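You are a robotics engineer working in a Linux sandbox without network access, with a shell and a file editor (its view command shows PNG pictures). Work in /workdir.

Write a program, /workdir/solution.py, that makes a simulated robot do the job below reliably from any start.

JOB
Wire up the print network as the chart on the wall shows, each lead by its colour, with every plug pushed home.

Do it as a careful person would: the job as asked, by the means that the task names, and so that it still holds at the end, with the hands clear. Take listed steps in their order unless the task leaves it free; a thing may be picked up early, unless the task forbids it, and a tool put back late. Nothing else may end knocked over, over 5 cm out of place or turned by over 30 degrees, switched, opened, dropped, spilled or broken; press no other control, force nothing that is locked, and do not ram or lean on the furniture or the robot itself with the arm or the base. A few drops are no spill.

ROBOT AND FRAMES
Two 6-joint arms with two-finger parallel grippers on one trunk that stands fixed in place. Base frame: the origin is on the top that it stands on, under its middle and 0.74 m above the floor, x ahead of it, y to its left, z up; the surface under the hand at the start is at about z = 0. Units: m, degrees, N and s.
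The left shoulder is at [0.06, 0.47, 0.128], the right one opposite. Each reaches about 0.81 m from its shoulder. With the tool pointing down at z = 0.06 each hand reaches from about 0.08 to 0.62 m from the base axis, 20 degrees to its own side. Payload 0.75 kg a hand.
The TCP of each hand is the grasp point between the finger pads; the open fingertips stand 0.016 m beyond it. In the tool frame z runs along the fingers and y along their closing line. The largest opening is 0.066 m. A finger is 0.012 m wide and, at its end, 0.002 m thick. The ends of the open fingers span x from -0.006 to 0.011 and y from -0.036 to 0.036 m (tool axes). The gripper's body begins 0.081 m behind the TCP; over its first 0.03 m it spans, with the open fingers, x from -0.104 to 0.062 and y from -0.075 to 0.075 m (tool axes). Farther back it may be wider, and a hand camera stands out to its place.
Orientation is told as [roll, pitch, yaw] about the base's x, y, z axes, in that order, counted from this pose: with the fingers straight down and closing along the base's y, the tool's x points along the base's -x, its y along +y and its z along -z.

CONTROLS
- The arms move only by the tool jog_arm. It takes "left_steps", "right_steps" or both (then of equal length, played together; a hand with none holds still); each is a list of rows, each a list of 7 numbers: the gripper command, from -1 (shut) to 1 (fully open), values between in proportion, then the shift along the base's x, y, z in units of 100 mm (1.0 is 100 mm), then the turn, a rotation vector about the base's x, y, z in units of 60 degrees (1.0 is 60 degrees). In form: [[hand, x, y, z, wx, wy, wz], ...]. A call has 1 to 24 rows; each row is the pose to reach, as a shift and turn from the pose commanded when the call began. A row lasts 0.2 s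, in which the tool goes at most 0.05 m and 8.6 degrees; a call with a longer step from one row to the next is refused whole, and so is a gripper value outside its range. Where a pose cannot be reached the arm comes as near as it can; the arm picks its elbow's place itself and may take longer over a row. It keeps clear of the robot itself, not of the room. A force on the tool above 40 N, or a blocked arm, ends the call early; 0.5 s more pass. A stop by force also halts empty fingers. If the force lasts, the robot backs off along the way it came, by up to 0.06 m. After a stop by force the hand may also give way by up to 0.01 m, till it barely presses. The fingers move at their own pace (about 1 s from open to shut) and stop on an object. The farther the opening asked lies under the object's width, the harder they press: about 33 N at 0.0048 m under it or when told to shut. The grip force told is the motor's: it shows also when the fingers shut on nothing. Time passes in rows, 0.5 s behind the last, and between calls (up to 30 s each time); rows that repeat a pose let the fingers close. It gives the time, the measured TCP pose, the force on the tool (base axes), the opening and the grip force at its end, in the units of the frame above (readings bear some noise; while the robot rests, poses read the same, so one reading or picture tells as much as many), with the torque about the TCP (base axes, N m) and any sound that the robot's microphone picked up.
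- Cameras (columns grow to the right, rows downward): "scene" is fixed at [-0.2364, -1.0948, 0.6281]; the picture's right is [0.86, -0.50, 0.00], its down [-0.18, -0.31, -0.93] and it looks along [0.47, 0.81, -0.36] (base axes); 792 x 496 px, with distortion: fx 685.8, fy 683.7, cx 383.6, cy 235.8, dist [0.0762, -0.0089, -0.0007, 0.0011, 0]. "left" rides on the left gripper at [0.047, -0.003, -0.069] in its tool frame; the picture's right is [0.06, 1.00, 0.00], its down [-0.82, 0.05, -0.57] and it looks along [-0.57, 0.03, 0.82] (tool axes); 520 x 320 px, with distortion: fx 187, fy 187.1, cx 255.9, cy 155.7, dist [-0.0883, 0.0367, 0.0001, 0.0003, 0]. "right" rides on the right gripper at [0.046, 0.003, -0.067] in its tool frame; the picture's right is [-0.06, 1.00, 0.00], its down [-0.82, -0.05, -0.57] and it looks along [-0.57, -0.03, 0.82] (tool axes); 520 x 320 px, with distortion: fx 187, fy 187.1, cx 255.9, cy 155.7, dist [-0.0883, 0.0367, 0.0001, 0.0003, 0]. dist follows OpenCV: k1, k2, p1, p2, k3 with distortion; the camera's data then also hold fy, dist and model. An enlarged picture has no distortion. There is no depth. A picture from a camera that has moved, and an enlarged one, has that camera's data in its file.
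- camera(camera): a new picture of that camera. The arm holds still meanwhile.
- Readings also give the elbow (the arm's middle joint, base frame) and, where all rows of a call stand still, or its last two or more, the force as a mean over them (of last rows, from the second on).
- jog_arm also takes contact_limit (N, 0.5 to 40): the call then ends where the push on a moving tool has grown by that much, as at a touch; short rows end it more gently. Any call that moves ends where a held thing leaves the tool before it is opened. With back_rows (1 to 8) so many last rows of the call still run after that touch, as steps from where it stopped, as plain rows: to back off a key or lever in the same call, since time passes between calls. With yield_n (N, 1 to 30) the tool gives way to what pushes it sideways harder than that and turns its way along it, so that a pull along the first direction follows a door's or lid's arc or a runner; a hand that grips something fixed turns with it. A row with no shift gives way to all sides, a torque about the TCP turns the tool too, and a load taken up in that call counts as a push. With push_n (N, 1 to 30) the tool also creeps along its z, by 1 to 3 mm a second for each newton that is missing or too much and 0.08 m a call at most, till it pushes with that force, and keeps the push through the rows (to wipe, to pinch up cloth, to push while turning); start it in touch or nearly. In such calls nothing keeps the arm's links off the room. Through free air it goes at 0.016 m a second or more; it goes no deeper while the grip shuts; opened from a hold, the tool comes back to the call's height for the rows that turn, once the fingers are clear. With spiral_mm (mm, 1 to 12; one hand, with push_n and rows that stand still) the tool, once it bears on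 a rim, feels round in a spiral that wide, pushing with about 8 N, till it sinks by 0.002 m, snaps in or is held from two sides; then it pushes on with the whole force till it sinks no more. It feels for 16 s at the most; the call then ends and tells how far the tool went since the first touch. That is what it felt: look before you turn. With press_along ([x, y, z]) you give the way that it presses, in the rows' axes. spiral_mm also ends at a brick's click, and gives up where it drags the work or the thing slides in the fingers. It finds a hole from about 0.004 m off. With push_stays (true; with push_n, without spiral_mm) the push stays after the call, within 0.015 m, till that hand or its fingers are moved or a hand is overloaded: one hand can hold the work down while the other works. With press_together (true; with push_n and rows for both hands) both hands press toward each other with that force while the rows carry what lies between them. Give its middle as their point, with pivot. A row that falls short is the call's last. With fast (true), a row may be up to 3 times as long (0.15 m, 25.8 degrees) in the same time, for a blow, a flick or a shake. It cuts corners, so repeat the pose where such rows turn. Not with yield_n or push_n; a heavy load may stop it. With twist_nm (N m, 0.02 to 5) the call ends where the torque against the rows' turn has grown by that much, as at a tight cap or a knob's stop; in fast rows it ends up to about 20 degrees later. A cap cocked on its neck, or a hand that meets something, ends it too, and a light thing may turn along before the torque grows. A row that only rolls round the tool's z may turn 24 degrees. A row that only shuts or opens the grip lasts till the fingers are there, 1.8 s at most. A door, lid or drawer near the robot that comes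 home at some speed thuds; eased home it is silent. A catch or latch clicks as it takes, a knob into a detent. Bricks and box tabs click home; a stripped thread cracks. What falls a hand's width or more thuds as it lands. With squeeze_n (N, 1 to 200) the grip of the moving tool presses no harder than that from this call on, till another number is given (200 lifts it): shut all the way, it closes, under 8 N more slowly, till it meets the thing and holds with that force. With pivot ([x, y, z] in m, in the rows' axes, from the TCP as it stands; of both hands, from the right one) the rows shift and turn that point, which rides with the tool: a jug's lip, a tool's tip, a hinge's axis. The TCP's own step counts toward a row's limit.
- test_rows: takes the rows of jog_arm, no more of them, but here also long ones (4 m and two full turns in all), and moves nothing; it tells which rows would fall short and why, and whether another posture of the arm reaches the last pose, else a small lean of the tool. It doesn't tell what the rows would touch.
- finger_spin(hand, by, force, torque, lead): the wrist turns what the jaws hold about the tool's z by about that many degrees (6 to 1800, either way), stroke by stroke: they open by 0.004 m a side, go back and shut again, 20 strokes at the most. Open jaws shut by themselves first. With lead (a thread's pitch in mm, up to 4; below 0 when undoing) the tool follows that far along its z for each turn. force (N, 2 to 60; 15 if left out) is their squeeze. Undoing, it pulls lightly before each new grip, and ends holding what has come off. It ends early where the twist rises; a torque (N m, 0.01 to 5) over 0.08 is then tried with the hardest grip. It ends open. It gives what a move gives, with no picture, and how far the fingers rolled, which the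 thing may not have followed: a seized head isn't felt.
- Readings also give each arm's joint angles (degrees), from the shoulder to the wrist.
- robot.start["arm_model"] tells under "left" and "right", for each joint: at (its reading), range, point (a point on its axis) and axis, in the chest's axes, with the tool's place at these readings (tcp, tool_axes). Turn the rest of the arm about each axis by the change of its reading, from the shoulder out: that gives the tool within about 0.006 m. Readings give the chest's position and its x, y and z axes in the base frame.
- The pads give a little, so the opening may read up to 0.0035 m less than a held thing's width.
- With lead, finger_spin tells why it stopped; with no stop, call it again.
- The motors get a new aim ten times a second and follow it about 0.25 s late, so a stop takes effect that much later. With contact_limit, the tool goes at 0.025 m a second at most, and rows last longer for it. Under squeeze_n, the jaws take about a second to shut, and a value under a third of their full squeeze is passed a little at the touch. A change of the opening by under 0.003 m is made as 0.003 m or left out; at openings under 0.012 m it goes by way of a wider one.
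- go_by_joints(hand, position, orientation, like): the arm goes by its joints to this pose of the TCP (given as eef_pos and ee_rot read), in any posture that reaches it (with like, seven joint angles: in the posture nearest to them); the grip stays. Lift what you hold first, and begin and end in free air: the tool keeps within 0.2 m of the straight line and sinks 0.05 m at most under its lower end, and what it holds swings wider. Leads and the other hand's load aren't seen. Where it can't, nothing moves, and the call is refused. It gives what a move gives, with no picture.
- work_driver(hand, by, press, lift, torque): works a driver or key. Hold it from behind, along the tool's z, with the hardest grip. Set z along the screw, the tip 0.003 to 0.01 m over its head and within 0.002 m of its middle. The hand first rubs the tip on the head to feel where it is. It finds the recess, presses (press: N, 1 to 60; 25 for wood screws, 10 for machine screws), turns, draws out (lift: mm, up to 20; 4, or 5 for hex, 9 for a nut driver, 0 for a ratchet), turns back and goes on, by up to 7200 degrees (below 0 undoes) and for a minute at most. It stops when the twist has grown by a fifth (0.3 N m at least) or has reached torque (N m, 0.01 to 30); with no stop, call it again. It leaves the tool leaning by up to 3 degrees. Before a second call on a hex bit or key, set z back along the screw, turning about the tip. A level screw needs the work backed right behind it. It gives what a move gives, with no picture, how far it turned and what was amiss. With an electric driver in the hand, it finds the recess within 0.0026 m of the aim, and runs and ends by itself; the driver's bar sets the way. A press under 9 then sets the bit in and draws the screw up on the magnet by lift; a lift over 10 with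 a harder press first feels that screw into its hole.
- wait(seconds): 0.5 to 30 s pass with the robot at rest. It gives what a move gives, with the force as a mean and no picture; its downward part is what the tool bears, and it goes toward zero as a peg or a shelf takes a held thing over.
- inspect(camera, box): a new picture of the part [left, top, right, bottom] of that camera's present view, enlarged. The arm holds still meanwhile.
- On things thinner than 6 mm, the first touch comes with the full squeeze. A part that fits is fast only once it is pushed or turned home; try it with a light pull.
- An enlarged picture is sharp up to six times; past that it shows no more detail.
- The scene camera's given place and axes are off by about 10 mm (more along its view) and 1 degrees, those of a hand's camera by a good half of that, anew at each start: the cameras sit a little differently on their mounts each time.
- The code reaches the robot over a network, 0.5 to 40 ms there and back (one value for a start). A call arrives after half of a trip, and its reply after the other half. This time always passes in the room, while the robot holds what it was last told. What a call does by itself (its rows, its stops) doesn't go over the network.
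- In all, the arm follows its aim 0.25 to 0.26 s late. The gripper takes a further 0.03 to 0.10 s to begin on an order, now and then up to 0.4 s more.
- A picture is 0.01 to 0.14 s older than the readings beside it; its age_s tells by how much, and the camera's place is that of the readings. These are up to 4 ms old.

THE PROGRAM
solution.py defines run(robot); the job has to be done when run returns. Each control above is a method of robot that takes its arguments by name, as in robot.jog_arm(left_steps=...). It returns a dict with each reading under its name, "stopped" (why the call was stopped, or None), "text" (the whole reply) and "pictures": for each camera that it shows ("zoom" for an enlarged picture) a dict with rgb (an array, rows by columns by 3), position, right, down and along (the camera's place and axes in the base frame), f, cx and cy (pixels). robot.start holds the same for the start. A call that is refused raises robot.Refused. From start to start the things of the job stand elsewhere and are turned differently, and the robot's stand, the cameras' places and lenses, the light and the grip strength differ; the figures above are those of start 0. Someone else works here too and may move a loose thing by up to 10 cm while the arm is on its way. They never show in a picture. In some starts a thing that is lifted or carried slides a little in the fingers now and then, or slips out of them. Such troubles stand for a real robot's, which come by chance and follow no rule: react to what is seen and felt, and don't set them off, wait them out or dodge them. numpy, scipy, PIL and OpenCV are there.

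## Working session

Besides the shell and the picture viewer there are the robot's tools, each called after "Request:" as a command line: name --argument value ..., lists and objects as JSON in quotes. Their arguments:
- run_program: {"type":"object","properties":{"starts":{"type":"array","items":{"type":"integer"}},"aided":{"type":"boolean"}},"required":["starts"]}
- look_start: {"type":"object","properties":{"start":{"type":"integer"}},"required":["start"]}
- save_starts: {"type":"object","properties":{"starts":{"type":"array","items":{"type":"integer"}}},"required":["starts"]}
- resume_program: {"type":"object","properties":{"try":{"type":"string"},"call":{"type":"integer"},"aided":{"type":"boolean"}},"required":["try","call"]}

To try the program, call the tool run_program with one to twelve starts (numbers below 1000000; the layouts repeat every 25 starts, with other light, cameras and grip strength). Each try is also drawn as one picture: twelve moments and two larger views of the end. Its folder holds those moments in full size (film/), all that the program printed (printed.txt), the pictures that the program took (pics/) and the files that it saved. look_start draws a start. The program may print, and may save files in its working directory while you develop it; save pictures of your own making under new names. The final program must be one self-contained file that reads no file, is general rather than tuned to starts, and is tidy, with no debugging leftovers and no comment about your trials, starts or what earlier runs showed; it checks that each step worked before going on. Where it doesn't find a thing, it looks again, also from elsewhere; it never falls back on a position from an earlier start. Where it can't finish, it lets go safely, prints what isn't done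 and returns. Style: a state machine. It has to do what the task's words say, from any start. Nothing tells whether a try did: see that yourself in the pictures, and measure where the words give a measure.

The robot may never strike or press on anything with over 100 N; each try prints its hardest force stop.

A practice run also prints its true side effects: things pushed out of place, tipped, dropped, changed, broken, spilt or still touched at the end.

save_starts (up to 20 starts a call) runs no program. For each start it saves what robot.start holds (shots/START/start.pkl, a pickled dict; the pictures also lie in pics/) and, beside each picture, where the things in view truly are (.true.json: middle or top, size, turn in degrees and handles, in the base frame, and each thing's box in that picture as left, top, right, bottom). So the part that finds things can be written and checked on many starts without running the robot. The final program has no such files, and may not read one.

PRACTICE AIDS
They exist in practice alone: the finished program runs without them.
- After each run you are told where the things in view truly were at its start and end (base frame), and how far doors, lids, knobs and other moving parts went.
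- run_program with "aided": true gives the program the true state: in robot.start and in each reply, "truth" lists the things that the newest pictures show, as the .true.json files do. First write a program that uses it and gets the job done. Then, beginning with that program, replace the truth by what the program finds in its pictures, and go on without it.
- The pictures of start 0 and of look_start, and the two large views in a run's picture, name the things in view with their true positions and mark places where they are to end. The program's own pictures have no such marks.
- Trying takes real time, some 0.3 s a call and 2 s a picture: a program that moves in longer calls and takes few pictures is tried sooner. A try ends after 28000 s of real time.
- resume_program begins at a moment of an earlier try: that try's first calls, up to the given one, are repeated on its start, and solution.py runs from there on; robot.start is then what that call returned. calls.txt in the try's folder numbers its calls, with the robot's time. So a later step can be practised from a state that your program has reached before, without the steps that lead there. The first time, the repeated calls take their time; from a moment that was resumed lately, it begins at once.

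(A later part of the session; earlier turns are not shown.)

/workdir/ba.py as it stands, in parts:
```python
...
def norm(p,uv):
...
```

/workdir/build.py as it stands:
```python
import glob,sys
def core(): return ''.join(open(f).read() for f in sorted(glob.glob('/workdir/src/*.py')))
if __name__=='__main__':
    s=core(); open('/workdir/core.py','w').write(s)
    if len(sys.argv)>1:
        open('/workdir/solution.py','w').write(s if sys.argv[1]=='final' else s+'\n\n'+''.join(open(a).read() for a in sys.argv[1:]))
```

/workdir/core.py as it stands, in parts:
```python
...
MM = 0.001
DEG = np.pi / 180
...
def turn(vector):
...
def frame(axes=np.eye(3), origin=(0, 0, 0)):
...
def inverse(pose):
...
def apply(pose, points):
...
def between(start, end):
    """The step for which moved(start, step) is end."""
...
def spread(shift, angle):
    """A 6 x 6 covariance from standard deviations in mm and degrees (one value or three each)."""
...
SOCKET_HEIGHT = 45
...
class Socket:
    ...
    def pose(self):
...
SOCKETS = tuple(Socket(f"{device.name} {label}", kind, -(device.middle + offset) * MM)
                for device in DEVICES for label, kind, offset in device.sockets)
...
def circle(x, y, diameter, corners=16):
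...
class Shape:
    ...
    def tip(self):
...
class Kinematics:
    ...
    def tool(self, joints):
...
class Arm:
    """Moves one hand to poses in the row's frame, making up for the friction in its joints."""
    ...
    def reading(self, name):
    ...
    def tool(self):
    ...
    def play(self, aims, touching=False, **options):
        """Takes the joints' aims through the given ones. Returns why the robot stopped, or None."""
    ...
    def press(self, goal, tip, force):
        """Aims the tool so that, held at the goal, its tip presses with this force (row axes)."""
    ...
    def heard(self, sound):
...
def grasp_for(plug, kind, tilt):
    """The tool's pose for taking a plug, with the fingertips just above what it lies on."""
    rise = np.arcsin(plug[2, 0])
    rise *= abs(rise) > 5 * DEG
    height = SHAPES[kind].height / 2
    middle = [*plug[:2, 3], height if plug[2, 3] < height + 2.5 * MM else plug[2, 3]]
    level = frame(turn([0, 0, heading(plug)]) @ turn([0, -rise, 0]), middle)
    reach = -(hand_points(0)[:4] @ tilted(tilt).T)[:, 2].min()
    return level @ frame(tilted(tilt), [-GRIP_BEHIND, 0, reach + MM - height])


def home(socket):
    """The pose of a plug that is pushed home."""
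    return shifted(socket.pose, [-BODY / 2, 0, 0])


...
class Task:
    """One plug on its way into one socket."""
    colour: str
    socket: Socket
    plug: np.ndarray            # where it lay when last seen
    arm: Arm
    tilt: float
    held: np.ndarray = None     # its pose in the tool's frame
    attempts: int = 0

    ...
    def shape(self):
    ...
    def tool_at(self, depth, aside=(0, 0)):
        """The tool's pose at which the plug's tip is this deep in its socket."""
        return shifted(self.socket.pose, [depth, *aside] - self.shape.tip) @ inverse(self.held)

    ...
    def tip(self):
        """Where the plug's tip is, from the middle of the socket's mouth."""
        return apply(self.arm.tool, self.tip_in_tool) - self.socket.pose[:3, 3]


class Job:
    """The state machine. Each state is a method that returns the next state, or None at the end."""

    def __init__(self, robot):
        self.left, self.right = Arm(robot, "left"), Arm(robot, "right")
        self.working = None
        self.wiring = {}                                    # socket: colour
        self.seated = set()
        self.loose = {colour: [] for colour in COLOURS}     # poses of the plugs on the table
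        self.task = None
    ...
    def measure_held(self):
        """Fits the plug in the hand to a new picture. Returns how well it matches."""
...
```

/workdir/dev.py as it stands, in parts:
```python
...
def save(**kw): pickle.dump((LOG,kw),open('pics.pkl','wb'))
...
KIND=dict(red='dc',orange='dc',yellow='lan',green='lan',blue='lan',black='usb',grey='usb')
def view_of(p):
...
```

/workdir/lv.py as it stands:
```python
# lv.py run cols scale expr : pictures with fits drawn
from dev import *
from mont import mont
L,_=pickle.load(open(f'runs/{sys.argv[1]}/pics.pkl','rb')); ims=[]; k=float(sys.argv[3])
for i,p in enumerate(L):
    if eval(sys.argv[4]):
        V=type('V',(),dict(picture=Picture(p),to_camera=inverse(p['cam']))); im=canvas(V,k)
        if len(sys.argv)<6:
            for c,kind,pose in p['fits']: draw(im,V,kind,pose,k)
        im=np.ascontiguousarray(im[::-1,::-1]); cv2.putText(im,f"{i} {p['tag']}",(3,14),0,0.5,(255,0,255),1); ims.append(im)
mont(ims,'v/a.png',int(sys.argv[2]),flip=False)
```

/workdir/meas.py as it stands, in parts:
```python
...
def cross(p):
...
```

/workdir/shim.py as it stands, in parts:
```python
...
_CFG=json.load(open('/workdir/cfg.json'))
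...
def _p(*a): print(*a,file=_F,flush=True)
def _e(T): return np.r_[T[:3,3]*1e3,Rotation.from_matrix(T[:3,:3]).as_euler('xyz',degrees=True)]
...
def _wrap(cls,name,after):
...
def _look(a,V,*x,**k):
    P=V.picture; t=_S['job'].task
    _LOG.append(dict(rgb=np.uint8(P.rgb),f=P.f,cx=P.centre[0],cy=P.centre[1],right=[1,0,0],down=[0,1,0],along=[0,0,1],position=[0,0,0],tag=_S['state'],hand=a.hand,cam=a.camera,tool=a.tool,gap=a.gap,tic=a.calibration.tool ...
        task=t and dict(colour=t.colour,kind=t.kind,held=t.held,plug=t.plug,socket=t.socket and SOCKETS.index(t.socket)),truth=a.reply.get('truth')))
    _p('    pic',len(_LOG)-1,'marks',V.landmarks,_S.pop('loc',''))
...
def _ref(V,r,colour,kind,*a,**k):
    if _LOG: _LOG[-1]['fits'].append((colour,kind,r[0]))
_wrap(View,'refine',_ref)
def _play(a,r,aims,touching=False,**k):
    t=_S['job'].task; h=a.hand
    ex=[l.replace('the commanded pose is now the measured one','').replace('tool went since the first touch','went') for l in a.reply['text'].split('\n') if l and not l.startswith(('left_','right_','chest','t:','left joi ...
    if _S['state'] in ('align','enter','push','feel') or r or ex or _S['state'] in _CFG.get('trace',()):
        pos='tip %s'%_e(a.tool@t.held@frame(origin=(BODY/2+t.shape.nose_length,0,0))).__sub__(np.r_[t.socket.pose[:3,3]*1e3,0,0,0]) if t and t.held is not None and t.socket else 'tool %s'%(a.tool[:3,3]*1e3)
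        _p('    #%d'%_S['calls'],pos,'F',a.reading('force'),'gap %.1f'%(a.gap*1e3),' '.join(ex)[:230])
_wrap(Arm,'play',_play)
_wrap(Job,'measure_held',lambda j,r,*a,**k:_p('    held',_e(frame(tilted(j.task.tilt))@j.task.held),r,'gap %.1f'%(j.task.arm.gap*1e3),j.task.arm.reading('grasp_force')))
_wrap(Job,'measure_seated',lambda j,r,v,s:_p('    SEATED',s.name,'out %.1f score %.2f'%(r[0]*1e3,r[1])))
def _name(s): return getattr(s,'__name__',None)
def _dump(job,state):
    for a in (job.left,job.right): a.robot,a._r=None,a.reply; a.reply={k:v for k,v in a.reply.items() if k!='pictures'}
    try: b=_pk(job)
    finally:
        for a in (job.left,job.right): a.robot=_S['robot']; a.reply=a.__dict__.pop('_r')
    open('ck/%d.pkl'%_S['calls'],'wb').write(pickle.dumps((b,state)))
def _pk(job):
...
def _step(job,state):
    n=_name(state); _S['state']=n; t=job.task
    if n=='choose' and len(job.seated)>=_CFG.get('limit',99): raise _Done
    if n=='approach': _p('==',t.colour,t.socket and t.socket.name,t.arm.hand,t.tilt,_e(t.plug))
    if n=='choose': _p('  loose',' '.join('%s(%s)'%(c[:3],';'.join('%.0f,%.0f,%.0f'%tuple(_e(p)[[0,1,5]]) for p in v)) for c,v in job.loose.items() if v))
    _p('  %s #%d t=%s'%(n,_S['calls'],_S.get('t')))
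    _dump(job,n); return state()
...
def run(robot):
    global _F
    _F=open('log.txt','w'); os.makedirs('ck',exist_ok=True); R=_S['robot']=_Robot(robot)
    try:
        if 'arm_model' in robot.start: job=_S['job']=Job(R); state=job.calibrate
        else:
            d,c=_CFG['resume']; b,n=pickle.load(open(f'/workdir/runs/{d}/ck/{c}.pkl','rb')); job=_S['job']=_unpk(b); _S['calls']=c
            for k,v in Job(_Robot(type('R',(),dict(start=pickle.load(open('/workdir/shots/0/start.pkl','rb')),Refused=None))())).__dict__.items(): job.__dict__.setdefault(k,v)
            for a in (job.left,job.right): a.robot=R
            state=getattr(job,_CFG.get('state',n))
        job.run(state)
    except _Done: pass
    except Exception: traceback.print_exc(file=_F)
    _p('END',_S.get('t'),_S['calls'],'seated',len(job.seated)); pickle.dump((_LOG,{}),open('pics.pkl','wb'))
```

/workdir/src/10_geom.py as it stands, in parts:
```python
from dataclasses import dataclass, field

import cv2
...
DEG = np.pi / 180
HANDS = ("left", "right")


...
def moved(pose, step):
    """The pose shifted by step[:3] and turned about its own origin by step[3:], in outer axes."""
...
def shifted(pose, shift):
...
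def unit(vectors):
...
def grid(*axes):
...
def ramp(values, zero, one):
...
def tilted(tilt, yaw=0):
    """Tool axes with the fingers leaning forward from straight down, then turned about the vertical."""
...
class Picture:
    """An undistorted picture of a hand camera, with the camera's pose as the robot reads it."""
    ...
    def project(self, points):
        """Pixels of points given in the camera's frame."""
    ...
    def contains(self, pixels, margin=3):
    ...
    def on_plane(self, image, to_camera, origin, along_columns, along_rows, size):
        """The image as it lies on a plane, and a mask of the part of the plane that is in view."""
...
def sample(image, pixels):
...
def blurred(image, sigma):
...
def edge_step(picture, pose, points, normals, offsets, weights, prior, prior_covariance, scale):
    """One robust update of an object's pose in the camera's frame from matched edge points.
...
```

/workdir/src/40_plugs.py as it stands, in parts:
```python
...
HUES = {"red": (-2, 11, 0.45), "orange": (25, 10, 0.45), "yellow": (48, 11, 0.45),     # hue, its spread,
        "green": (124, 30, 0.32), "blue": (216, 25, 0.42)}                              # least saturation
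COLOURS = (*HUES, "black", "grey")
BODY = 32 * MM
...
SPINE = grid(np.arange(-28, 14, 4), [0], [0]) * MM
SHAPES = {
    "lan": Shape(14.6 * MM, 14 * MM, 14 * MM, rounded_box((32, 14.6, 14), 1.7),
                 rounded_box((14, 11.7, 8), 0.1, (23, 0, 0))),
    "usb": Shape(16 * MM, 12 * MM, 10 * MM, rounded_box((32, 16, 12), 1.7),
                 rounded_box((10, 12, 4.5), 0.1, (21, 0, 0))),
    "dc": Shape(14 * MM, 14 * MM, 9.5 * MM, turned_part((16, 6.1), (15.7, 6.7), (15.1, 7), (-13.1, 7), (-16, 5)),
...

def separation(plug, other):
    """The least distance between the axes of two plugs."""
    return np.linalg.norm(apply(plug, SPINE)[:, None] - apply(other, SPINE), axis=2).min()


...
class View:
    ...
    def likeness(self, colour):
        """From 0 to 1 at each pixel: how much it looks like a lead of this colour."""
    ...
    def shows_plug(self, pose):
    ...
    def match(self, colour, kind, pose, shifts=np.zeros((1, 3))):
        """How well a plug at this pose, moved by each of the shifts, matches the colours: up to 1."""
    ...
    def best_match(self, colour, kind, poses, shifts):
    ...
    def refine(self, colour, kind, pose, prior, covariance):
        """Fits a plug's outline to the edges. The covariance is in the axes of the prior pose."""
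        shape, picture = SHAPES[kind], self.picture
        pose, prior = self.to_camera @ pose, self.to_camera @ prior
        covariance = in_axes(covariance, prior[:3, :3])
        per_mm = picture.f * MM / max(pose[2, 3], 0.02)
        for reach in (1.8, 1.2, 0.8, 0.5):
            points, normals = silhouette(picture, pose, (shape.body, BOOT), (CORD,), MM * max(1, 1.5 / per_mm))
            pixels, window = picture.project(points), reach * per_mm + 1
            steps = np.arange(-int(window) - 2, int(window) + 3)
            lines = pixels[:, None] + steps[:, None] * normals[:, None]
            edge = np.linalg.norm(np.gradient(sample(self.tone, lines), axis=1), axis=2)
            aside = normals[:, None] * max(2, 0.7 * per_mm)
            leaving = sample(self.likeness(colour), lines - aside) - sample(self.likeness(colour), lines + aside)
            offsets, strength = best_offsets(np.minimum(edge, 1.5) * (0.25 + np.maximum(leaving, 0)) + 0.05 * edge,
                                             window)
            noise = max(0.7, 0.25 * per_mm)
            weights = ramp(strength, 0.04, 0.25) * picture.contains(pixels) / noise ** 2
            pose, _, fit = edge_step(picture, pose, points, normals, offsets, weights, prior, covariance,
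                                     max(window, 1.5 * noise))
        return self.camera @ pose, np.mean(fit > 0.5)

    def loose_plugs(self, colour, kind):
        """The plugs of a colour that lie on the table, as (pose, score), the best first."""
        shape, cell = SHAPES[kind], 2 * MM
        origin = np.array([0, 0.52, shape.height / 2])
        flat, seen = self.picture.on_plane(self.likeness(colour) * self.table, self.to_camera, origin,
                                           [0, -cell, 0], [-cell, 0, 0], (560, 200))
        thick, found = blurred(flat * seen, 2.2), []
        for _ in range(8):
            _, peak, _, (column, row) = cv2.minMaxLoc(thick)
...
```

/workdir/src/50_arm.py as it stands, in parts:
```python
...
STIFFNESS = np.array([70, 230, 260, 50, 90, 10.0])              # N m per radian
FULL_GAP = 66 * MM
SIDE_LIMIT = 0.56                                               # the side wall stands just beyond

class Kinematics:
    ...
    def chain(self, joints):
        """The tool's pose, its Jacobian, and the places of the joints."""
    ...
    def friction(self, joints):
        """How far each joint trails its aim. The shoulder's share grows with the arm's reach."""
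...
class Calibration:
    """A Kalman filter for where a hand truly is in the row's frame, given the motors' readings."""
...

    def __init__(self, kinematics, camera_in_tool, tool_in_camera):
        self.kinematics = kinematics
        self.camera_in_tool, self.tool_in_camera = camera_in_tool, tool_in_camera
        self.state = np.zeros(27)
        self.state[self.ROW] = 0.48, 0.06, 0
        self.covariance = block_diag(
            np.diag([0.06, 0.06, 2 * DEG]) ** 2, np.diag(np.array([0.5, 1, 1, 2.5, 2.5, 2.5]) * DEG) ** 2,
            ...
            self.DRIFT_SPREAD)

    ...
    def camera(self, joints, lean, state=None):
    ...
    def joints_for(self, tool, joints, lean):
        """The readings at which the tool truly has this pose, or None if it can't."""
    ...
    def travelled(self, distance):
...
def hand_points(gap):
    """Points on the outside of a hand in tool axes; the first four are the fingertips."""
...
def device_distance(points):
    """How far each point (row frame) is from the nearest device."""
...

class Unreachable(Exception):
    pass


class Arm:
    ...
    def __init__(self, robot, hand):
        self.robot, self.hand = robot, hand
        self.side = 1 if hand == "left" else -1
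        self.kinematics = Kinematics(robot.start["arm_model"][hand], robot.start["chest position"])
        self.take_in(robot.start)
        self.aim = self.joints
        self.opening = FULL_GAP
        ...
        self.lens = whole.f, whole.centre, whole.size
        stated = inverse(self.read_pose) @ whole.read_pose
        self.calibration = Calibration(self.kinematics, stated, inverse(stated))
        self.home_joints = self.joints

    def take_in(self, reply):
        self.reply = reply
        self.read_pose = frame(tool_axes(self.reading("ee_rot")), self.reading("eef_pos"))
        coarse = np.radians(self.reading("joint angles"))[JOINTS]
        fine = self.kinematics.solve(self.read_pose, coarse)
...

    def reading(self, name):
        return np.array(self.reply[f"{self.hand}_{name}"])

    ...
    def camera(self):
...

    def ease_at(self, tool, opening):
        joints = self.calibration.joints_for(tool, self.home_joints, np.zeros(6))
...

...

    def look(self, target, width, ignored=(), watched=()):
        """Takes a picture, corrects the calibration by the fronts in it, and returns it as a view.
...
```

```bash
cd /workdir && python3 - <<'E'
s=open('shim.py').read()
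s=s.replace("        job.run(state)\n","        if 'exec' in _CFG: exec(open('/workdir/'+_CFG['exec']).read(),dict(globals(),job=job))\n        else: job.run(state)\n")
s=s.replace("def _play(a,r,aims,touching=False,**k):\n","""_MOVES=[]
_play0=Arm.play
def _play1(a,aims,*x,**k):
    q0,a0=a.joints,a.aim; r=_play0(a,aims,*x,**k)
    _MOVES.append(dict(hand=a.hand,state=_S['state'],q0=q0,a0=a0,aims=np.array(aims),q=a.joints,stopped=r,k=k,fr=a.friction,F=a.reading('force'),call=_S['calls'])); return r
Arm.play=_play1
def _play(a,r,aims,touching=False,**k):
""")
s=s.replace("pickle.dump((_LOG,{}),open('pics.pkl','wb'))","pickle.dump((_LOG,{}),open('pics.pkl','wb')); pickle.dump(_MOVES,open('moves.pkl','wb'))")
open('shim.py','w').write(s)
E
cat > x1.py <<'E'
_S['state']='push'
task=job.task; arm=task.arm
def off(): 
    d=between(arm.kinematics.tool(arm.joints),arm.kinematics.tool(arm.aim)); _p('      off',d*_U,np.degrees(arm.aim-arm.joints),arm.reading('torque')*10)
def P(F,d=2):
    r=arm.press(task.tool_at(task.tip[0]+d*MM,task.tip[1:]),task.tip_in_tool,F); _p('   cmd',F); off(); return arm.heard('snap')
_p(list(arm.reply.keys()))
for F in ([8,0,0],[16,0,0],[20,0,0],[20,0,5],[20,0,-5],[20,4,0],[20,-4,0],[23,0,0],[23,0,6],[23,0,-6],[23,4,0],[23,-4,0],[25,0,0],[26,0,0],[27,0,0]):
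    if P(F): break
arm.play([arm.joints],touching=True)
_p('pull')
for F in (-3,-6,-9,-12,-15,-18):
    P([F,0,0],0)
    if task.tip[0]<0: break
E
echo '{"resume":["024_start0",48],"exec":"x1.py"}' > cfg.json && python3 build.py shim.py && sed -n 46,50p runs/024_start0/calls.txt | cut -c1-150
```

```text
46 59.0 s jog_arm
47 59.7 s jog_arm
48 72.1 s jog_arm
49 73.3 s jog_arm
50 74.4 s jog_arm
```

Request:
resume_program --try "024_start0" --call 48

```text
start 0: the program crashed; ended at 72 s after 0 calls; force stops 0; side effects: net yellow lead b is still touched; picture: runs/025_start0/film.png
truly, at the start (base frame, m): black usb lead middle [0.216, 0.343, 0.003]; black usb plug middle [0.313, 0.411, 0.006], turned -69.0 degrees; black usb plug middle [0.333, 0.36, 0.006], turned -69.0 degrees; blue network lead middle [0.147, 0.187, 0.003]; blue network plug middle [0.263, 0.214, 0.007], turned -90.0 degrees; blue network plug middle [0.263, 0.16, 0.007], turned -90.0 degrees; yellow network lead middle [0.258, 0.095, 0.003]; yellow network plug middle [0.367, 0.146, 0.007], turned -78.0 degrees; yellow network plug middle [0.378, 0.093, 0.007], turned -78.0 degrees; green network lead middle [0.255, -0.026, 0.004]; green network plug middle [0.363, 0.011, 0.007], turned -87.0 degrees; green network plug middle [0.374, -0.015, 0.007], turned -72.0 degrees; grey usb lead middle [0.262, -0.089, 0.003]; grey usb plug middle [0.379, -0.101, 0.006], turned -106.0 degrees; grey usb plug middle [0.362, -0.152, 0.006], turned -109.0 degrees; red power lead middle [0.203, -0.208, 0.003]
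truly, at the end (base frame, m): black usb lead middle [0.216, 0.343, 0.003]; black usb plug middle [0.313, 0.411, 0.006], turned -69.0 degrees; black usb plug middle [0.333, 0.36, 0.006], turned -69.0 degrees; blue network lead middle [0.147, 0.187, 0.003]; blue network plug middle [0.263, 0.214, 0.007], turned -90.0 degrees; blue network plug middle [0.263, 0.16, 0.007], turned -90.0 degrees; yellow network lead middle [0.266, 0.108, 0.012]; yellow network plug middle [0.364, 0.146, 0.007], turned -90.0 degrees; yellow network plug middle [0.395, 0.101, 0.045], turned -91.0 degrees; green network lead middle [0.255, -0.026, 0.004]; green network plug middle [0.363, 0.011, 0.007], turned -87.0 degrees; green network plug middle [0.374, -0.015, 0.007], turned -72.0 degrees; grey usb lead middle [0.262, -0.089, 0.003]; grey usb plug middle [0.379, -0.101, 0.006], turned -106.0 degrees; grey usb plug middle [0.362, -0.152, 0.006], turned -109.0 degrees; red power lead middle [0.203, -0.208, 0.003]
Traceback (most recent call last):
  File "solution.py", line 1424, in run
    _p('END',_S.get('t'),_S['calls'],'seated',len(job.seated)); pickle.dump((_LOG,{}),open('pics.pkl','wb')); pickle.dump(_MOVES,open('moves.pkl','wb'))
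                                                  ^^^
UnboundLocalError: cannot access local variable 'job' where it is not associated with a value
```

```bash
cd /workdir && cat runs/025_start0/log.txt | tail -12
```

```text
Traceback (most recent call last):
  File "solution.py", line 1414, in run
    if 'arm_model' in robot.start: job=_S['job']=Job(R); state=job.calibrate
                                                 ~~~^^^
  File "solution.py", line 1103, in __init__
    self.left, self.right = Arm(robot, "left"), Arm(robot, "right")
                            ~~~^^^^^^^^^^^^^^^
  File "solution.py", line 844, in __init__
    whole = Picture(robot.start["pictures"][hand])
                    ~~~~~~~~~~~~~~~~~~~~~~~^^^^^^
KeyError: 'left'
```

```bash
cd /workdir && sed -i "s/if 'arm_model' in robot.start: job/if not robot.start['t']: job/" shim.py && python3 build.py shim.py
```

```text
(no output)
```

Request:
resume_program --try "024_start0" --call 48

```text
start 0: the program ran to its end; ended at 99 s after 22 calls; force stops 0; side effects: net yellow lead b is still touched; picture: runs/026_start0/film.png
truly, at the start (base frame, m): black usb lead middle [0.216, 0.343, 0.003]; black usb plug middle [0.313, 0.411, 0.006], turned -69.0 degrees; black usb plug middle [0.333, 0.36, 0.006], turned -69.0 degrees; blue network lead middle [0.147, 0.187, 0.003]; blue network plug middle [0.263, 0.214, 0.007], turned -90.0 degrees; blue network plug middle [0.263, 0.16, 0.007], turned -90.0 degrees; yellow network lead middle [0.258, 0.095, 0.003]; yellow network plug middle [0.367, 0.146, 0.007], turned -78.0 degrees; yellow network plug middle [0.378, 0.093, 0.007], turned -78.0 degrees; green network lead middle [0.255, -0.026, 0.004];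 green network plug middle [0.363, 0.011, 0.007], turned -87.0 degrees; green network plug middle [0.374, -0.015, 0.007], turned -72.0 degrees; grey usb lead middle [0.262, -0.089, 0.003]; grey usb plug middle [0.379, -0.101, 0.006], turned -106.0 degrees; grey usb plug middle [0.362, -0.152, 0.006], turned -109.0 degrees; red power lead middle [0.203, -0.208, 0.003]
truly, at the end (base frame, m): black usb lead middle [0.216, 0.343, 0.003]; blue network lead middle [0.147, 0.187, 0.003]; blue network plug middle [0.263, 0.214, 0.007], turned -90.0 degrees; yellow network lead middle [0.251, 0.106, 0.01]; yellow network plug middle [0.364, 0.146, 0.007], turned -88.0 degrees; yellow network plug middle [0.369, 0.086, 0.04], turned -91.0 degrees; green network lead middle [0.255, -0.026, 0.004]; green network plug middle [0.363, 0.011, 0.007], turned -87.0 degrees; green network plug middle [0.374, -0.015, 0.007], turned -72.0 degrees; grey usb lead middle [0.262, -0.089, 0.003]; grey usb plug middle [0.379, -0.101, 0.006], turned -106.0 degrees; grey usb plug middle [0.362, -0.152, 0.006], turned -109.0 degrees; red power lead middle [0.203, -0.208, 0.003]; red power plug middle [0.321, -0.213, 0.007], turned -105.0 degrees; red power plug middle [0.307, -0.265, 0.007], turned -105.0 degrees; orange power lead middle [0.276, -0.301, 0.003]
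```

```bash
cd /workdir && cat runs/026_start0/log.txt | cut -c1-400 | grep -v cmd
```

```text
['stopped', 'text', 't', 'left_eef_pos', 'left_ee_rot', 'left_force', 'left_mean force', 'left_torque', 'left_finger_gap', 'left_grasp_force', 'left_joint angles', 'left_elbow', 'right_eef_pos', 'right_ee_rot', 'right_force', 'right_mean force', 'right_torque', 'right_finger_gap', 'right_grasp_force', 'right_joint angles', 'right_elbow', "left joints allow a turn about the tool's z of", 'the left 
    #49 tip [ 5.2 -0.4 -0.1  0.5  0.3  0.8] F [-11.5  -1.6   7.8] gap 13.8 
      off [20.7 13.5  3.9 -0.4 -1.4  1. ] [-2.8 -0.4  0.4 -1.5 -1.5 -0.2] [3.1 1.6 4.2]
    #50 tip [ 5.8 -0.5  0.2  0.3 -0.   0.4] F [-17.1  -3.2   4.7] gap 13.8 
      off [38.9 27.4  8.1 -0.  -2.2  3.1] [-5.2 -0.3 -0.4 -2.3 -1.  -0.4] [3.4 2.6 4.1]
    #51 tip [ 6.  -0.7  0.1  0.3 -0.   0.3] F [-20.5  -1.9   2.6] gap 13.8 
      off [48.3 35.  10.4  0.1 -2.7  4.1] [-6.4 -0.3 -0.6 -2.8 -0.9 -0.4] [2.3 5.  4.4]
    #52 tip [ 6.3 -0.7  0.1  0.4 -0.1  0.1] F [-20.8   0.9  -6.2] gap 13.8 
      off [51.  33.  18.7 -0.6 -3.6  4. ] [-6.4 -0.9 -1.1 -3.2 -0.9 -0.4] [1.6 7.  3.9]
    #53 tip [ 6.4 -0.6  0.2  0.4 -0.1  0.1] F [-25.7   4.7   5.1] gap 13.8 
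      off [45.5 36.9  2.1  0.6 -1.6  4.6] [-6.4  0.4 -0.4 -2.  -0.7 -0.4] [0.  0.6 0.3]
    #54 tip [ 6.7 -0.6  0.1  0.4 -0.2  0.1] F [0.1 0.2 0. ] gap 13.8 stopped in row 3 (left hand): the arm was blocked; 
      off [0. 0. 0. 0. 0. 0.] [0. 0. 0. 0. 0. 0.] [-1.1  0.2 -0.9]
    #55 tip [ 6.8 -0.7  0.1  0.4 -0.1  0. ] F [-25.1   4.4   6.4] gap 13.8 
      off [42.4 24.  12.4 -0.5 -2.8  2.6] [-5.2 -0.3 -1.1 -2.6 -1.3 -0.8] [4.3 3.6 4.4]
    #56 tip [ 6.9 -0.6  0.2  0.4 -0.1  0. ] F [-29.1   4.8   1.6] gap 13.8 
      off [55.  40.5 11.9  0.1 -3.   5.1] [-7.3 -0.2 -1.  -3.1 -0.8 -0.3] [2.4 2.8 1.7]
    #57 tip [ 7.  -0.6  0.2  0.5 -0.1 -0.1] F [-27.8   1.3  -3.1] gap 13.8 
      off [58.4 38.4 22.3 -0.7 -4.2  4.9] [-7.3 -1.  -1.4 -3.7 -0.8 -0.2] [2.4 5.7 3.4]
    #58 tip [ 7.2 -0.6  0.4  0.4 -0.2 -0.1] F [-24.1  -2.4  10.2] gap 13.8 
      off [51.4 43.   1.8  0.8 -1.8  5.6] [-7.3  0.5 -0.6 -2.4 -0.6 -0.2] [2.7 3.  3.1]
    #59 tip [ 7.2 -0.7 -0.   0.4 -0.2 -0.1] F [ 1.3 -0.9  0.3] gap 13.8 stopped in row 3 (left hand): the arm was blocked; 
      off [0. 0. 0. 0. 0. 0.] [0. 0. 0. 0. 0. 0.] [-0.8  0.7 -1.2]
    #60 tip [ 7.2 -0.6  0.1  0.4 -0.1 -0.1] F [-25.5   2.    3.4] gap 13.8 
      off [49.3 29.4 13.9 -0.4 -3.2  3.3] [-6.1 -0.2 -1.3 -3.  -1.3 -0.7] [3.3 4.2 4.2]
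    #61 tip [ 7.3 -0.6 -0.   0.4 -0.2 -0.1] F [ 1.2 -1.7  0. ] gap 13.8 stopped in row 3 (left hand): the arm was blocked; 
      off [0. 0. 0. 0. 0. 0.] [0. 0. 0. 0. 0. 0.] [-0.3  1.4 -0.5]
    #62 tip [ 7.3 -0.6 -0.   0.4 -0.2 -0.1] F [ 1.2 -0.6  0.8] gap 13.8 stopped in row 3 (left hand): the arm was blocked; 
      off [0. 0. 0. 0. 0. 0.] [0. 0. 0. 0. 0. 0.] [-0.4  1.  -0.1]
    #63 tip [ 7.4 -0.6 -0.   0.4 -0.2 -0.1] F [-0.1 -0.4 -0.6] gap 13.8 stopped in row 3 (left hand): the arm was blocked; 
      off [0. 0. 0. 0. 0. 0.] [0. 0. 0. 0. 0. 0.] [-0.5  0.9 -0.6]
    #64 tip [ 7.3 -0.7  0.   0.3 -0.2 -0.2] F [ 0.7 -0.3  0.1] gap 13.8 
pull
    #65 tip [ 7.2 -0.7 -0.   0.3 -0.2 -0.1] F [1.5 1.2 1.4] gap 13.8 
      off [-7.2 -4.7 -1.4 -0.3  0.6 -0.6] [ 0.8 -0.   0.2  0.7 -0.1 -0. ] [ 0.8  0.6 -0.4]
    #66 tip [ 7.2 -0.7 -0.1  0.2 -0.1 -0.2] F [ 7.9 -2.8  0.2] gap 13.8 
      off [-14.6  -9.2  -2.9  -0.3   0.9  -1.2] [ 1.8  0.   0.3  1.  -0.   0.2] [ 1.8 -0.2  0.1]
    #67 tip [ 7.1 -0.7 -0.1  0.2 -0.  -0. ] F [10.8 -5.2  2.9] gap 13.8 
      off [-21.9 -13.7  -4.5  -0.2   1.3  -1.9] [ 2.7  0.1  0.4  1.4  0.  -0. ] [3.3 0.  1.6]
    #68 tip [ 7.  -0.7 -0.2  0.1 -0.   0. ] F [14.4 -7.   3.3] gap 13.8 
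      off [-29.4 -17.9  -5.9  -0.1   1.7  -2.7] [ 3.6  0.1  0.5  1.9  0.1 -0.1] [ 2.7 -0.7  0.7]
    #69 tip [ 6.7 -0.6 -0.1  0.1 -0.1 -0.1] F [15.3 -3.1  3.5] gap 13.8 
      off [-36.7 -22.1  -7.4  -0.1   2.1  -3.2] [ 4.5  0.2  0.5  2.3  0.3 -0.1] [ 1.4 -3.  -1.1]
    #70 tip [-15.  -11.6  -4.2  -0.4   1.7  -1. ] F [ 4.6 -2.1  1.6] gap 13.8 
      off [-23.2 -15.6  -5.6   0.3   0.8  -3. ] [ 3.1  0.5  0.2  0.6 -0.1 -0.2] [ 0.5  0.1 -0.6]
END 98.5 70 seated 0
```

```bash
cd /workdir && cat > x1.py <<'E'
task=job.task; arm=task.arm
_S['state']='x'
def P(F,rot=(0,0,0),d=1):
    g=task.tool_at(task.tip[0]+d*MM,task.tip[1:]); piv=frame(origin=apply(g,task.tip_in_tool))
    g=piv@frame(turn(np.multiply(rot,DEG)))@inverse(piv)@g
    r=arm.press(g,task.tip_in_tool,F)
    _p(F,rot,_e(arm.tool@task.held@frame(origin=task.shape.tip))-np.r_[task.socket.pose[:3,3]*1e3,0,0,0],arm.reading('force'),arm.reading('torque')*10,arm.heard('snap')); return arm.heard('snap')
def see():
    c=copy.deepcopy(arm.calibration); h=task.held.copy()
    arm.calibration.covariance[21:27,21:27]+=spread(1.2,1.0)
    job.measure_held(); _p('   seen',_e(arm.tool@task.held@frame(origin=task.shape.tip))-np.r_[task.socket.pose[:3,3]*1e3,0,0,0])
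    arm.calibration=c; task.held=h
P([4,0,0]); see(); P([18,0,0]); see()
for rot in ((0,2,0),(0,-2,0),(0,0,2),(0,0,-2),(2,0,0),(-2,0,0),(0,4,0),(0,-4,0),(0,0,4),(0,0,-4)):
    if P([18,0,0],rot): break
see()
P([0,0,0],d=0); see()
E
true
```

```text
(no output)
```

Request:
resume_program --try "024_start0" --call 48

```text
start 0: the program ran to its end; ended at 78 s after 9 calls; force stops 0; side effects: net yellow lead b is still touched; picture: runs/027_start0/film.png
truly, at the start (base frame, m): black usb lead middle [0.216, 0.343, 0.003]; black usb plug middle [0.313, 0.411, 0.006], turned -69.0 degrees; black usb plug middle [0.333, 0.36, 0.006], turned -69.0 degrees; blue network lead middle [0.147, 0.187, 0.003]; blue network plug middle [0.263, 0.214, 0.007], turned -90.0 degrees; blue network plug middle [0.263, 0.16, 0.007], turned -90.0 degrees; yellow network lead middle [0.258, 0.095, 0.003]; yellow network plug middle [0.367, 0.146, 0.007], turned -78.0 degrees; yellow network plug middle [0.378, 0.093, 0.007], turned -78.0 degrees; green network lead middle [0.255, -0.026, 0.004]; green network plug middle [0.363, 0.011, 0.007], turned -87.0 degrees; green network plug middle [0.374, -0.015, 0.007], turned -72.0 degrees; grey usb lead middle [0.262, -0.089, 0.003]; grey usb plug middle [0.379, -0.101, 0.006], turned -106.0 degrees; grey usb plug middle [0.362, -0.152, 0.006], turned -109.0 degrees; red power lead middle [0.203, -0.208, 0.003]
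truly, at the end (base frame, m): black usb lead middle [0.216, 0.343, 0.003]; blue network lead middle [0.147, 0.187, 0.003]; blue network plug middle [0.263, 0.214, 0.007], turned -90.0 degrees; yellow network lead middle [0.271, 0.105, 0.012]; yellow network plug middle [0.364, 0.147, 0.007], turned -91.0 degrees; yellow network plug middle [0.401, 0.101, 0.045], turned -90.0 degrees; green network lead middle [0.255, -0.026, 0.004]; green network plug middle [0.363, 0.011, 0.007], turned -87.0 degrees; green network plug middle [0.374, -0.015, 0.007], turned -72.0 degrees; grey usb lead middle [0.262, -0.089, 0.003]; grey usb plug middle [0.379, -0.101, 0.006], turned -106.0 degrees; grey usb plug middle [0.362, -0.152, 0.006], turned -109.0 degrees; red power lead middle [0.203, -0.208, 0.003]; red power plug middle [0.321, -0.213, 0.007], turned -105.0 degrees; red power plug middle [0.307, -0.265, 0.007], turned -105.0 degrees; orange power lead middle [0.276, -0.301, 0.003]
```

```bash
cd /workdir && cat runs/027_start0/log.txt | cut -c1-200; python3 lv.py 027_start0 4 0.55 'True' nofits
```

```text
[4, 0, 0] (0, 0, 0) [ 5.  -0.3 -0.2  0.3  0.1  0.7] [-5.1 -4.1  6.1] [3.1 0.8 3.7] False
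    pic 0 marks 469 469 [-0.1  0.  -0.4 -0.  -0.2 -0.1] chi 0
    held [ 0.7 -0.2 -8.5  0.2  0.   1.2] 0.952381 gap 13.8 33.2
   seen [ 4.6 -0.1  0.9  0.3 -1.8  1.1]
[18, 0, 0] (0, 0, 0) [ 5.9 -0.5 -0.1  0.4 -0.   0.2] [-16.7  -3.6   2.1] [1.9 4.3 3.5] False
    pic 1 marks 456 456 [-0.1  0.1 -0.4  0.  -0.1 -0.1] chi 0
    held [ 0.6 -0.2 -8.5  0.3 -0.   1.2] 0.9770115 gap 13.8 33.4
   seen [ 5.4 -0.2  1.   0.5 -1.9  0.7]
[18, 0, 0] (0, 2, 0) [ 7.1 -0.5  0.   0.7  1.5 -0.9] [-20.7   6.3  -5.6] [-1.5  1.6 -2.4] False
    #54 tip [11.5  0.1  0.8  0.  -2.   0.3] F [-16.8  -4.1   4.1] gap 13.8 heard: snap
[18, 0, 0] (0, -2, 0) [11.5  0.1  0.8  0.  -2.   0.3] [-16.8  -4.1   4.1] [2.1 6.5 3.5] True
    pic 2 marks 447 447 [ 0.4 -0.1 -0.1 -0.   0.   0.1] chi 0
    held [ 0.1 -0.3 -8.4  0.5  0.5  0.4] 0.8269657 gap 13.8 33.4
   seen [10.9 -0.   1.7  0.3 -3.3  0.2]
[0, 0, 0] (0, 0, 0) [11.5 -0.1  0.8 -0.1 -0.3 -0.1] [-1.2  3.1 -1.3] [-1.8 -1.5 -1.9] False
    pic 3 marks 447 447 [ 0.4  0.1 -0.1 -0.   0.1  0.1] chi 0
    held [ 0.2 -0.3 -8.4  0.6  0.6  0.4] 0.8440236 gap 13.8 33.8
   seen [10.8 -0.1  1.5  0.3 -1.3 -0.2]
END 78.2 57 seated 0
```

```bash
cd /workdir && python3 - <<'E'
from PIL import Image
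import pickle,numpy as np
ims=[]
for k in (0,7):
    s=pickle.load(open(f'shots/{k}/start.pkl','rb'))
    ims.append(np.hstack([s['pictures']['scene']['rgb'],np.vstack([s['pictures']['left']['rgb'][::-1,::-1],np.zeros((176,520,3),np.uint8)])]))
Image.fromarray(np.vstack(ims)).save('v/a.png')
E
ls runs | head -30 | tr '\n' ' '; grep -l -i chart *.py runs/*/printed.txt 2>/dev/null | head
```

```text
003_start0 004_start0 005_start0 006_start0 007_start0 007_start13 007_start2 007_start20 007_start6 008_start0 009_start0 010_start0 011_start0 012_start0 013_start0 013_start6 014_start0 014_start6 015_start0 016_start0 017_start0 018_start0 019_start1 019_start10 019_start3 019_start4 019_start5 019_start7 019_start8 019_start9 core.py
solution.py
```

View /workdir/v/a.png

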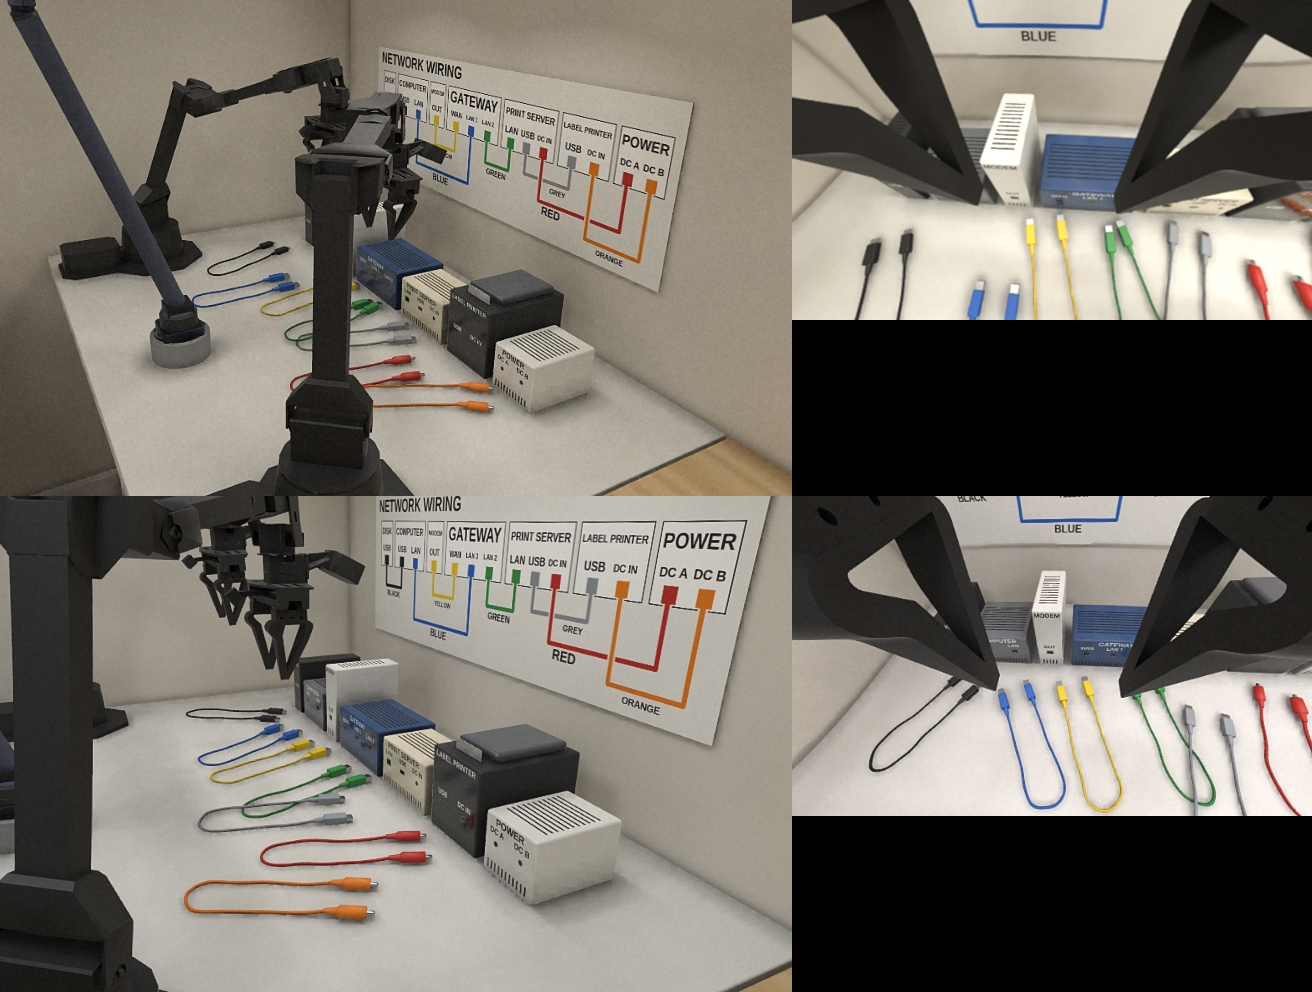

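```bash
cd /workdir && cp src/70_job.py old_70_job.py && cp src/50_arm.py old_50_arm.py && python3 - <<'E'
import re
def sub(path,old,new,count=1):
    s=open(path).read(); assert old in s,(path,old); open(path,'w').write(s.replace(old,new,count))
A='src/50_arm.py'
sub(A,'''class Unreachable(Exception):
    pass
''','''class Setback(Exception):
    """A step did not work out."""


class Unreachable(Setback):
    """The arm has no safe way to a pose."""
''')
sub(A,'''        self.side = 1 if hand == "left" else -1
''','''        self.side = 1 if hand == "left" else -1
        self.snapped = False
''')
sub(A,'''        self.reply = reply
''','''        self.reply = reply
        self.listen(reply)
''')
sub(A,'''    def reading(self, name):''','''    def listen(self, reply):
        lines = reply.get("text", "").splitlines()
        self.snapped |= any(line.startswith("heard") and "snap" in line for line in lines)

    def reading(self, name):''')
s=open(A).read()
a=s.index('    def ease_at('); b=s.index('    def look(')
s=s[:a]+'''    def posture(self, tool):
        return self.calibration.joints_for(tool, self.home_joints, np.zeros(6))

    def ease_at(self, tool, opening=None):
        joints = self.posture(tool)
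        return -9 if joints is None else self.ease(tool, joints, self.opening if opening is None else opening)

    def first_reachable(self, *poses):
        return next((pose for pose in poses if self.ease_at(pose) > 0.1), poses[-1])

    def viewpoint(self, target, distance, below, tilts, yaws=(0, 20, -20, 40, -40)):
        """A pose from which the target shows `below` degrees under the picture's middle, or None."""
        in_tool = apply(inverse(self.calibration.tool_in_camera),
                        distance * np.array([0, -np.sin(below * DEG), np.cos(below * DEG)]))
        for yaw in yaws:
            for tilt in tilts:
                axes = tilted(tilt, -yaw * self.side)
                pose = frame(axes, target - axes @ in_tool)
                if self.ease_at(pose, FULL_GAP) > 0.5:
                    return pose
        return None

    def plan(self, goals, stride=0.03):
        """The joints' aims, row by row, for straight moves through the goals."""
        pose, joints, lean, aims = self.tool, self.joints, self.lean, []
        least = min(-0.1, self.ease(pose, joints, self.opening) - 0.3)
        for goal in goals:
            step = between(pose, goal)
            count = int(max(np.linalg.norm(step[:3]) / stride, np.linalg.norm(step[3:]) / (5 * DEG))) + 1
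            for k in range(1, count + 1):
                tool = moved(pose, step * k / count)
                ahead = self.calibration.joints_for(tool, joints, lean)
                if ahead is None or self.ease(tool, ahead, self.opening) < least:
                    raise Unreachable("no straight way")
                joints, lean = ahead, np.clip(lean + (ahead - joints) / (0.03 * DEG), -1, 1)
                aims.append(joints + lean * self.kinematics.friction(joints))
            pose = goal
        return aims

    def plan_by_joints(self, postures):
        """The joints' aims for a move through the postures that keeps clear of table and devices."""
        path, aims = [self.joints], []
        for posture in postures:
            way = posture - path[-1]
            for joints in np.linspace(path[-1], posture, int(np.abs(way).max() / (4 * DEG)) + 2)[1:]:
                path.append(joints)
                aims.append(joints + np.sign(way) * self.kinematics.friction(joints))
        tools = [self.calibration.camera(joints, 0) @ self.calibration.tool_in_camera for joints in path]
        room = np.array([[self.ease(tool, joints, self.opening) / 30, tool[2, 3], device_distance(tool[None, :3, 3])[0]]
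                         for tool, joints in zip(tools, path)])
        if (room.min(axis=0) < np.min([room[0], room[-1], [0, 0.1, 0.07]], axis=0) - 0.01).any():
            raise Unreachable("no clear way")
        return aims

    def play(self, aims, touching=False, **options):
        """Takes the joints' aims through the given ones. Only a move in touch may be stopped early."""
        rows = []
        for before, after in zip([self.aim, *aims], aims):
            step = between(self.kinematics.tool(before), self.kinematics.tool(after))
            count = int(max(np.linalg.norm(step[:3]) / 0.045, np.linalg.norm(step[3:]) / (8 * DEG))) + 1
            rows += list(np.linspace(before, after, count + 1)[1:])
        for first in range(0, len(rows), 24):
            origin, read_before = self.kinematics.tool(self.aim), self.read_pose
            part = rows[first:first + 24]
            steps = [[2 * self.opening / FULL_GAP - 1,
                      *(between(origin, self.kinematics.tool(aim)) / ([0.1] * 3 + [60 * DEG] * 3)).tolist()]
                     for aim in part]
            self.take_in(self.robot.jog_arm(**{f"{self.hand}_steps": steps}, **options))
            step = between(read_before, self.read_pose)
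            self.calibration.travelled(np.linalg.norm(step[:3]) + 0.2 * np.linalg.norm(step[3:]) + MM)
            stopped = self.reply["stopped"]
            self.aim = self.joints if stopped else part[-1]
            if stopped and touching:
                return stopped
            if stopped:
                raise Setback(stopped)
            if not touching:
                self.aim = self.joints + self.lean * self.friction
        return None

    def move(self, *goals, stride=0.03, rest=0):
        aims = self.plan(goals, stride)
        self.play(aims + aims[-1:] * rest)

    def travel(self, goal, opening=None):
        """Goes to a pose in free air: straight if it can, else by the joints."""
        self.opening = self.opening if opening is None else opening
        end = self.posture(goal)
        if end is None or self.ease(goal, end, self.opening) < -0.1:
            raise Unreachable("out of reach")
        for planner, way in ((self.plan, [goal]), (self.plan_by_joints, [end]),
                             (self.plan_by_joints, [self.home_joints, end])):
            with suppress(Unreachable):
                aims = planner(way)
                return self.play(aims + aims[-1:])
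        raise Unreachable("no way there")

    def grip(self, opening):
        self.opening = opening
        self.play([self.aim])

    def relax(self):
        """Takes the load off a tool that is in touch."""
        self.play([self.joints], touching=True)

    def jacobian_at(self, point):
        """The Jacobian, in the row's axes, of the tool's pose about a point given in the tool's frame."""
        jacobian = np.kron(np.eye(2), self.calibration.row()[:3, :3].T) @ self.kinematics.chain(self.joints)[1]
        jacobian[:3] += np.cross(jacobian[3:].T, self.tool[:3, :3] @ point).T
        return jacobian

    def edge_forward(self, goal, tip):
        """One small step toward the goal that lines up a tip (tool frame) across the row's x.

        Shoulder and elbow keep their direction, since turning back costs them millimetres.
        """
        jacobian = self.jacobian_at(tip)
        error = np.r_[apply(goal, tip) - apply(self.tool, tip), between(self.tool, goal)[3:]]
        weights = 1 / np.array([1.2 * MM, 0.2 * MM, 0.2 * MM, 0.7 * DEG, 0.7 * DEG, 0.7 * DEG])
        forward = np.linalg.lstsq(jacobian, np.eye(6)[0])[0] * [0, 1, 1, 0, 0, 0]
        bounds = np.where(forward > 0, 0, -np.inf), np.where(forward < 0, 0, np.inf)
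        step = lsq_linear(jacobian * weights[:, None], error * weights, bounds).x
        lean = np.clip(self.lean + step / (0.03 * DEG), -1, 1)
        self.play([self.joints + step + lean * self.friction])

    def feel_for_hole(self, radius):
        """Presses lightly along the row's x and feels round. Returns whether the tool sank in."""
        stopped = self.play([self.aim] * 2, touching=True, push_n=6, spiral_mm=radius,
                            press_along=self.calibration.row()[:3, 0].tolist())
        if not stopped:     # a stop at a touch is what sets the commanded pose back on the tool
            self.play(self.plan([shifted(self.tool, [0.012, 0, 0])], 0.003), touching=True, contact_limit=1)
        return "sank" in (stopped or "")

    def press(self, goal, tip, force):
        """Aims the tool so that, held at the goal, its tip presses along the row's x with this force."""
        joints = self.calibration.joints_for(goal, self.joints, self.lean)
        if joints is None:
            raise Unreachable("out of reach")
        jacobian = self.jacobian_at(tip)[:3]
        give = jacobian[0] * force / STIFFNESS
        give *= min(1, MOST_GIVE / np.linalg.norm(jacobian @ give))
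        self.play(list(np.linspace(self.aim, joints + give, 4)[1:]), touching=True)

    def picture(self, target, width):
        """An enlarged picture, so many of the camera's pixels wide, around a point in the row's frame."""
        f, centre, size = self.lens
        point = apply(inverse(self.camera), target)
        half = size * width / size[0] / 2
        middle = np.clip(centre + f * point[:2] / point[2], half, size - half)
        reply = self.robot.inspect(camera=self.hand, box=np.r_[middle - half, middle + half].round(1).tolist())
        self.listen(reply)
        return Picture(reply["pictures"]["zoom"])

'''+s[b:]
s=s.replace('''SIDE_LIMIT = 0.56 ''','''MOST_GIVE = 56 * MM                                             # any farther off its aim, an arm is stopped
SIDE_LIMIT = 0.56 ''')
open(A,'w').write(s)
sub('src/10_geom.py','from dataclasses import dataclass, field\n','from collections import Counter\nfrom contextlib import suppress\nfrom dataclasses import dataclass\n')
sub('src/10_geom.py','HANDS = ("left", "right")\n','')

P='src/40_plugs.py'
s=open(P).read()
a=s.index('    def loose_plugs(')
s=s[:a]+'''    def trailing_cord(self, colour, pose):
        """From 0 to 1: how much it looks as if a cord left the back of a plug at this pose."""
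        bends, lengths = np.meshgrid(np.arange(-48, 49, 6) * DEG, np.arange(3, 31, 3), indexing="ij")
        points = np.dstack([-31 - lengths * np.cos(bends), lengths * np.sin(bends), -lengths / 8]) * MM
        pixels = self.picture.project(apply(self.to_camera @ pose, points))
        along = np.where(self.picture.contains(pixels), sample(self.likeness(colour), pixels), 0.5)
        return min(1, 1.3 * along.mean(axis=1).max())

    def plug_score(self, colour, kind, pose):
        return self.match(colour, kind, pose)[0] * (0.65 + 0.35 * self.trailing_cord(colour, pose))

    def loose_plugs(self, colour, kind, least=0.35):
        """The plugs of a colour that lie on the table, the clearest first."""
        shape, cell = SHAPES[kind], 2 * MM
        origin = np.array([0, 0.52, shape.height / 2])
        flat, seen = self.picture.on_plane(self.likeness(colour) * self.table, self.to_camera, origin,
                                           [0, -cell, 0], [-cell, 0, 0], (560, 200))
        thick, found = blurred(flat * seen, 2.2), []
        for _ in range(8):
            _, peak, _, (column, row) = cv2.minMaxLoc(thick)
            if peak < 0.42:
                break
            cv2.circle(thick, (column, row), 9, 0, -1)
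            place = origin - np.array([row, column, 0]) * cell
            if any(np.linalg.norm(place - plug.pose[:3, 3]) < 0.02 and plug.score > 0.7 for plug in found):
                continue
            shifts = grid(*[np.arange(-12, 13, 2)] * 2, [0]) * MM
            guesses = [self.best_match(colour, kind, [frame(turn([0, 0, yaw]), place)], shifts)
                       for yaw in np.arange(-180, 180, 15) * DEG]
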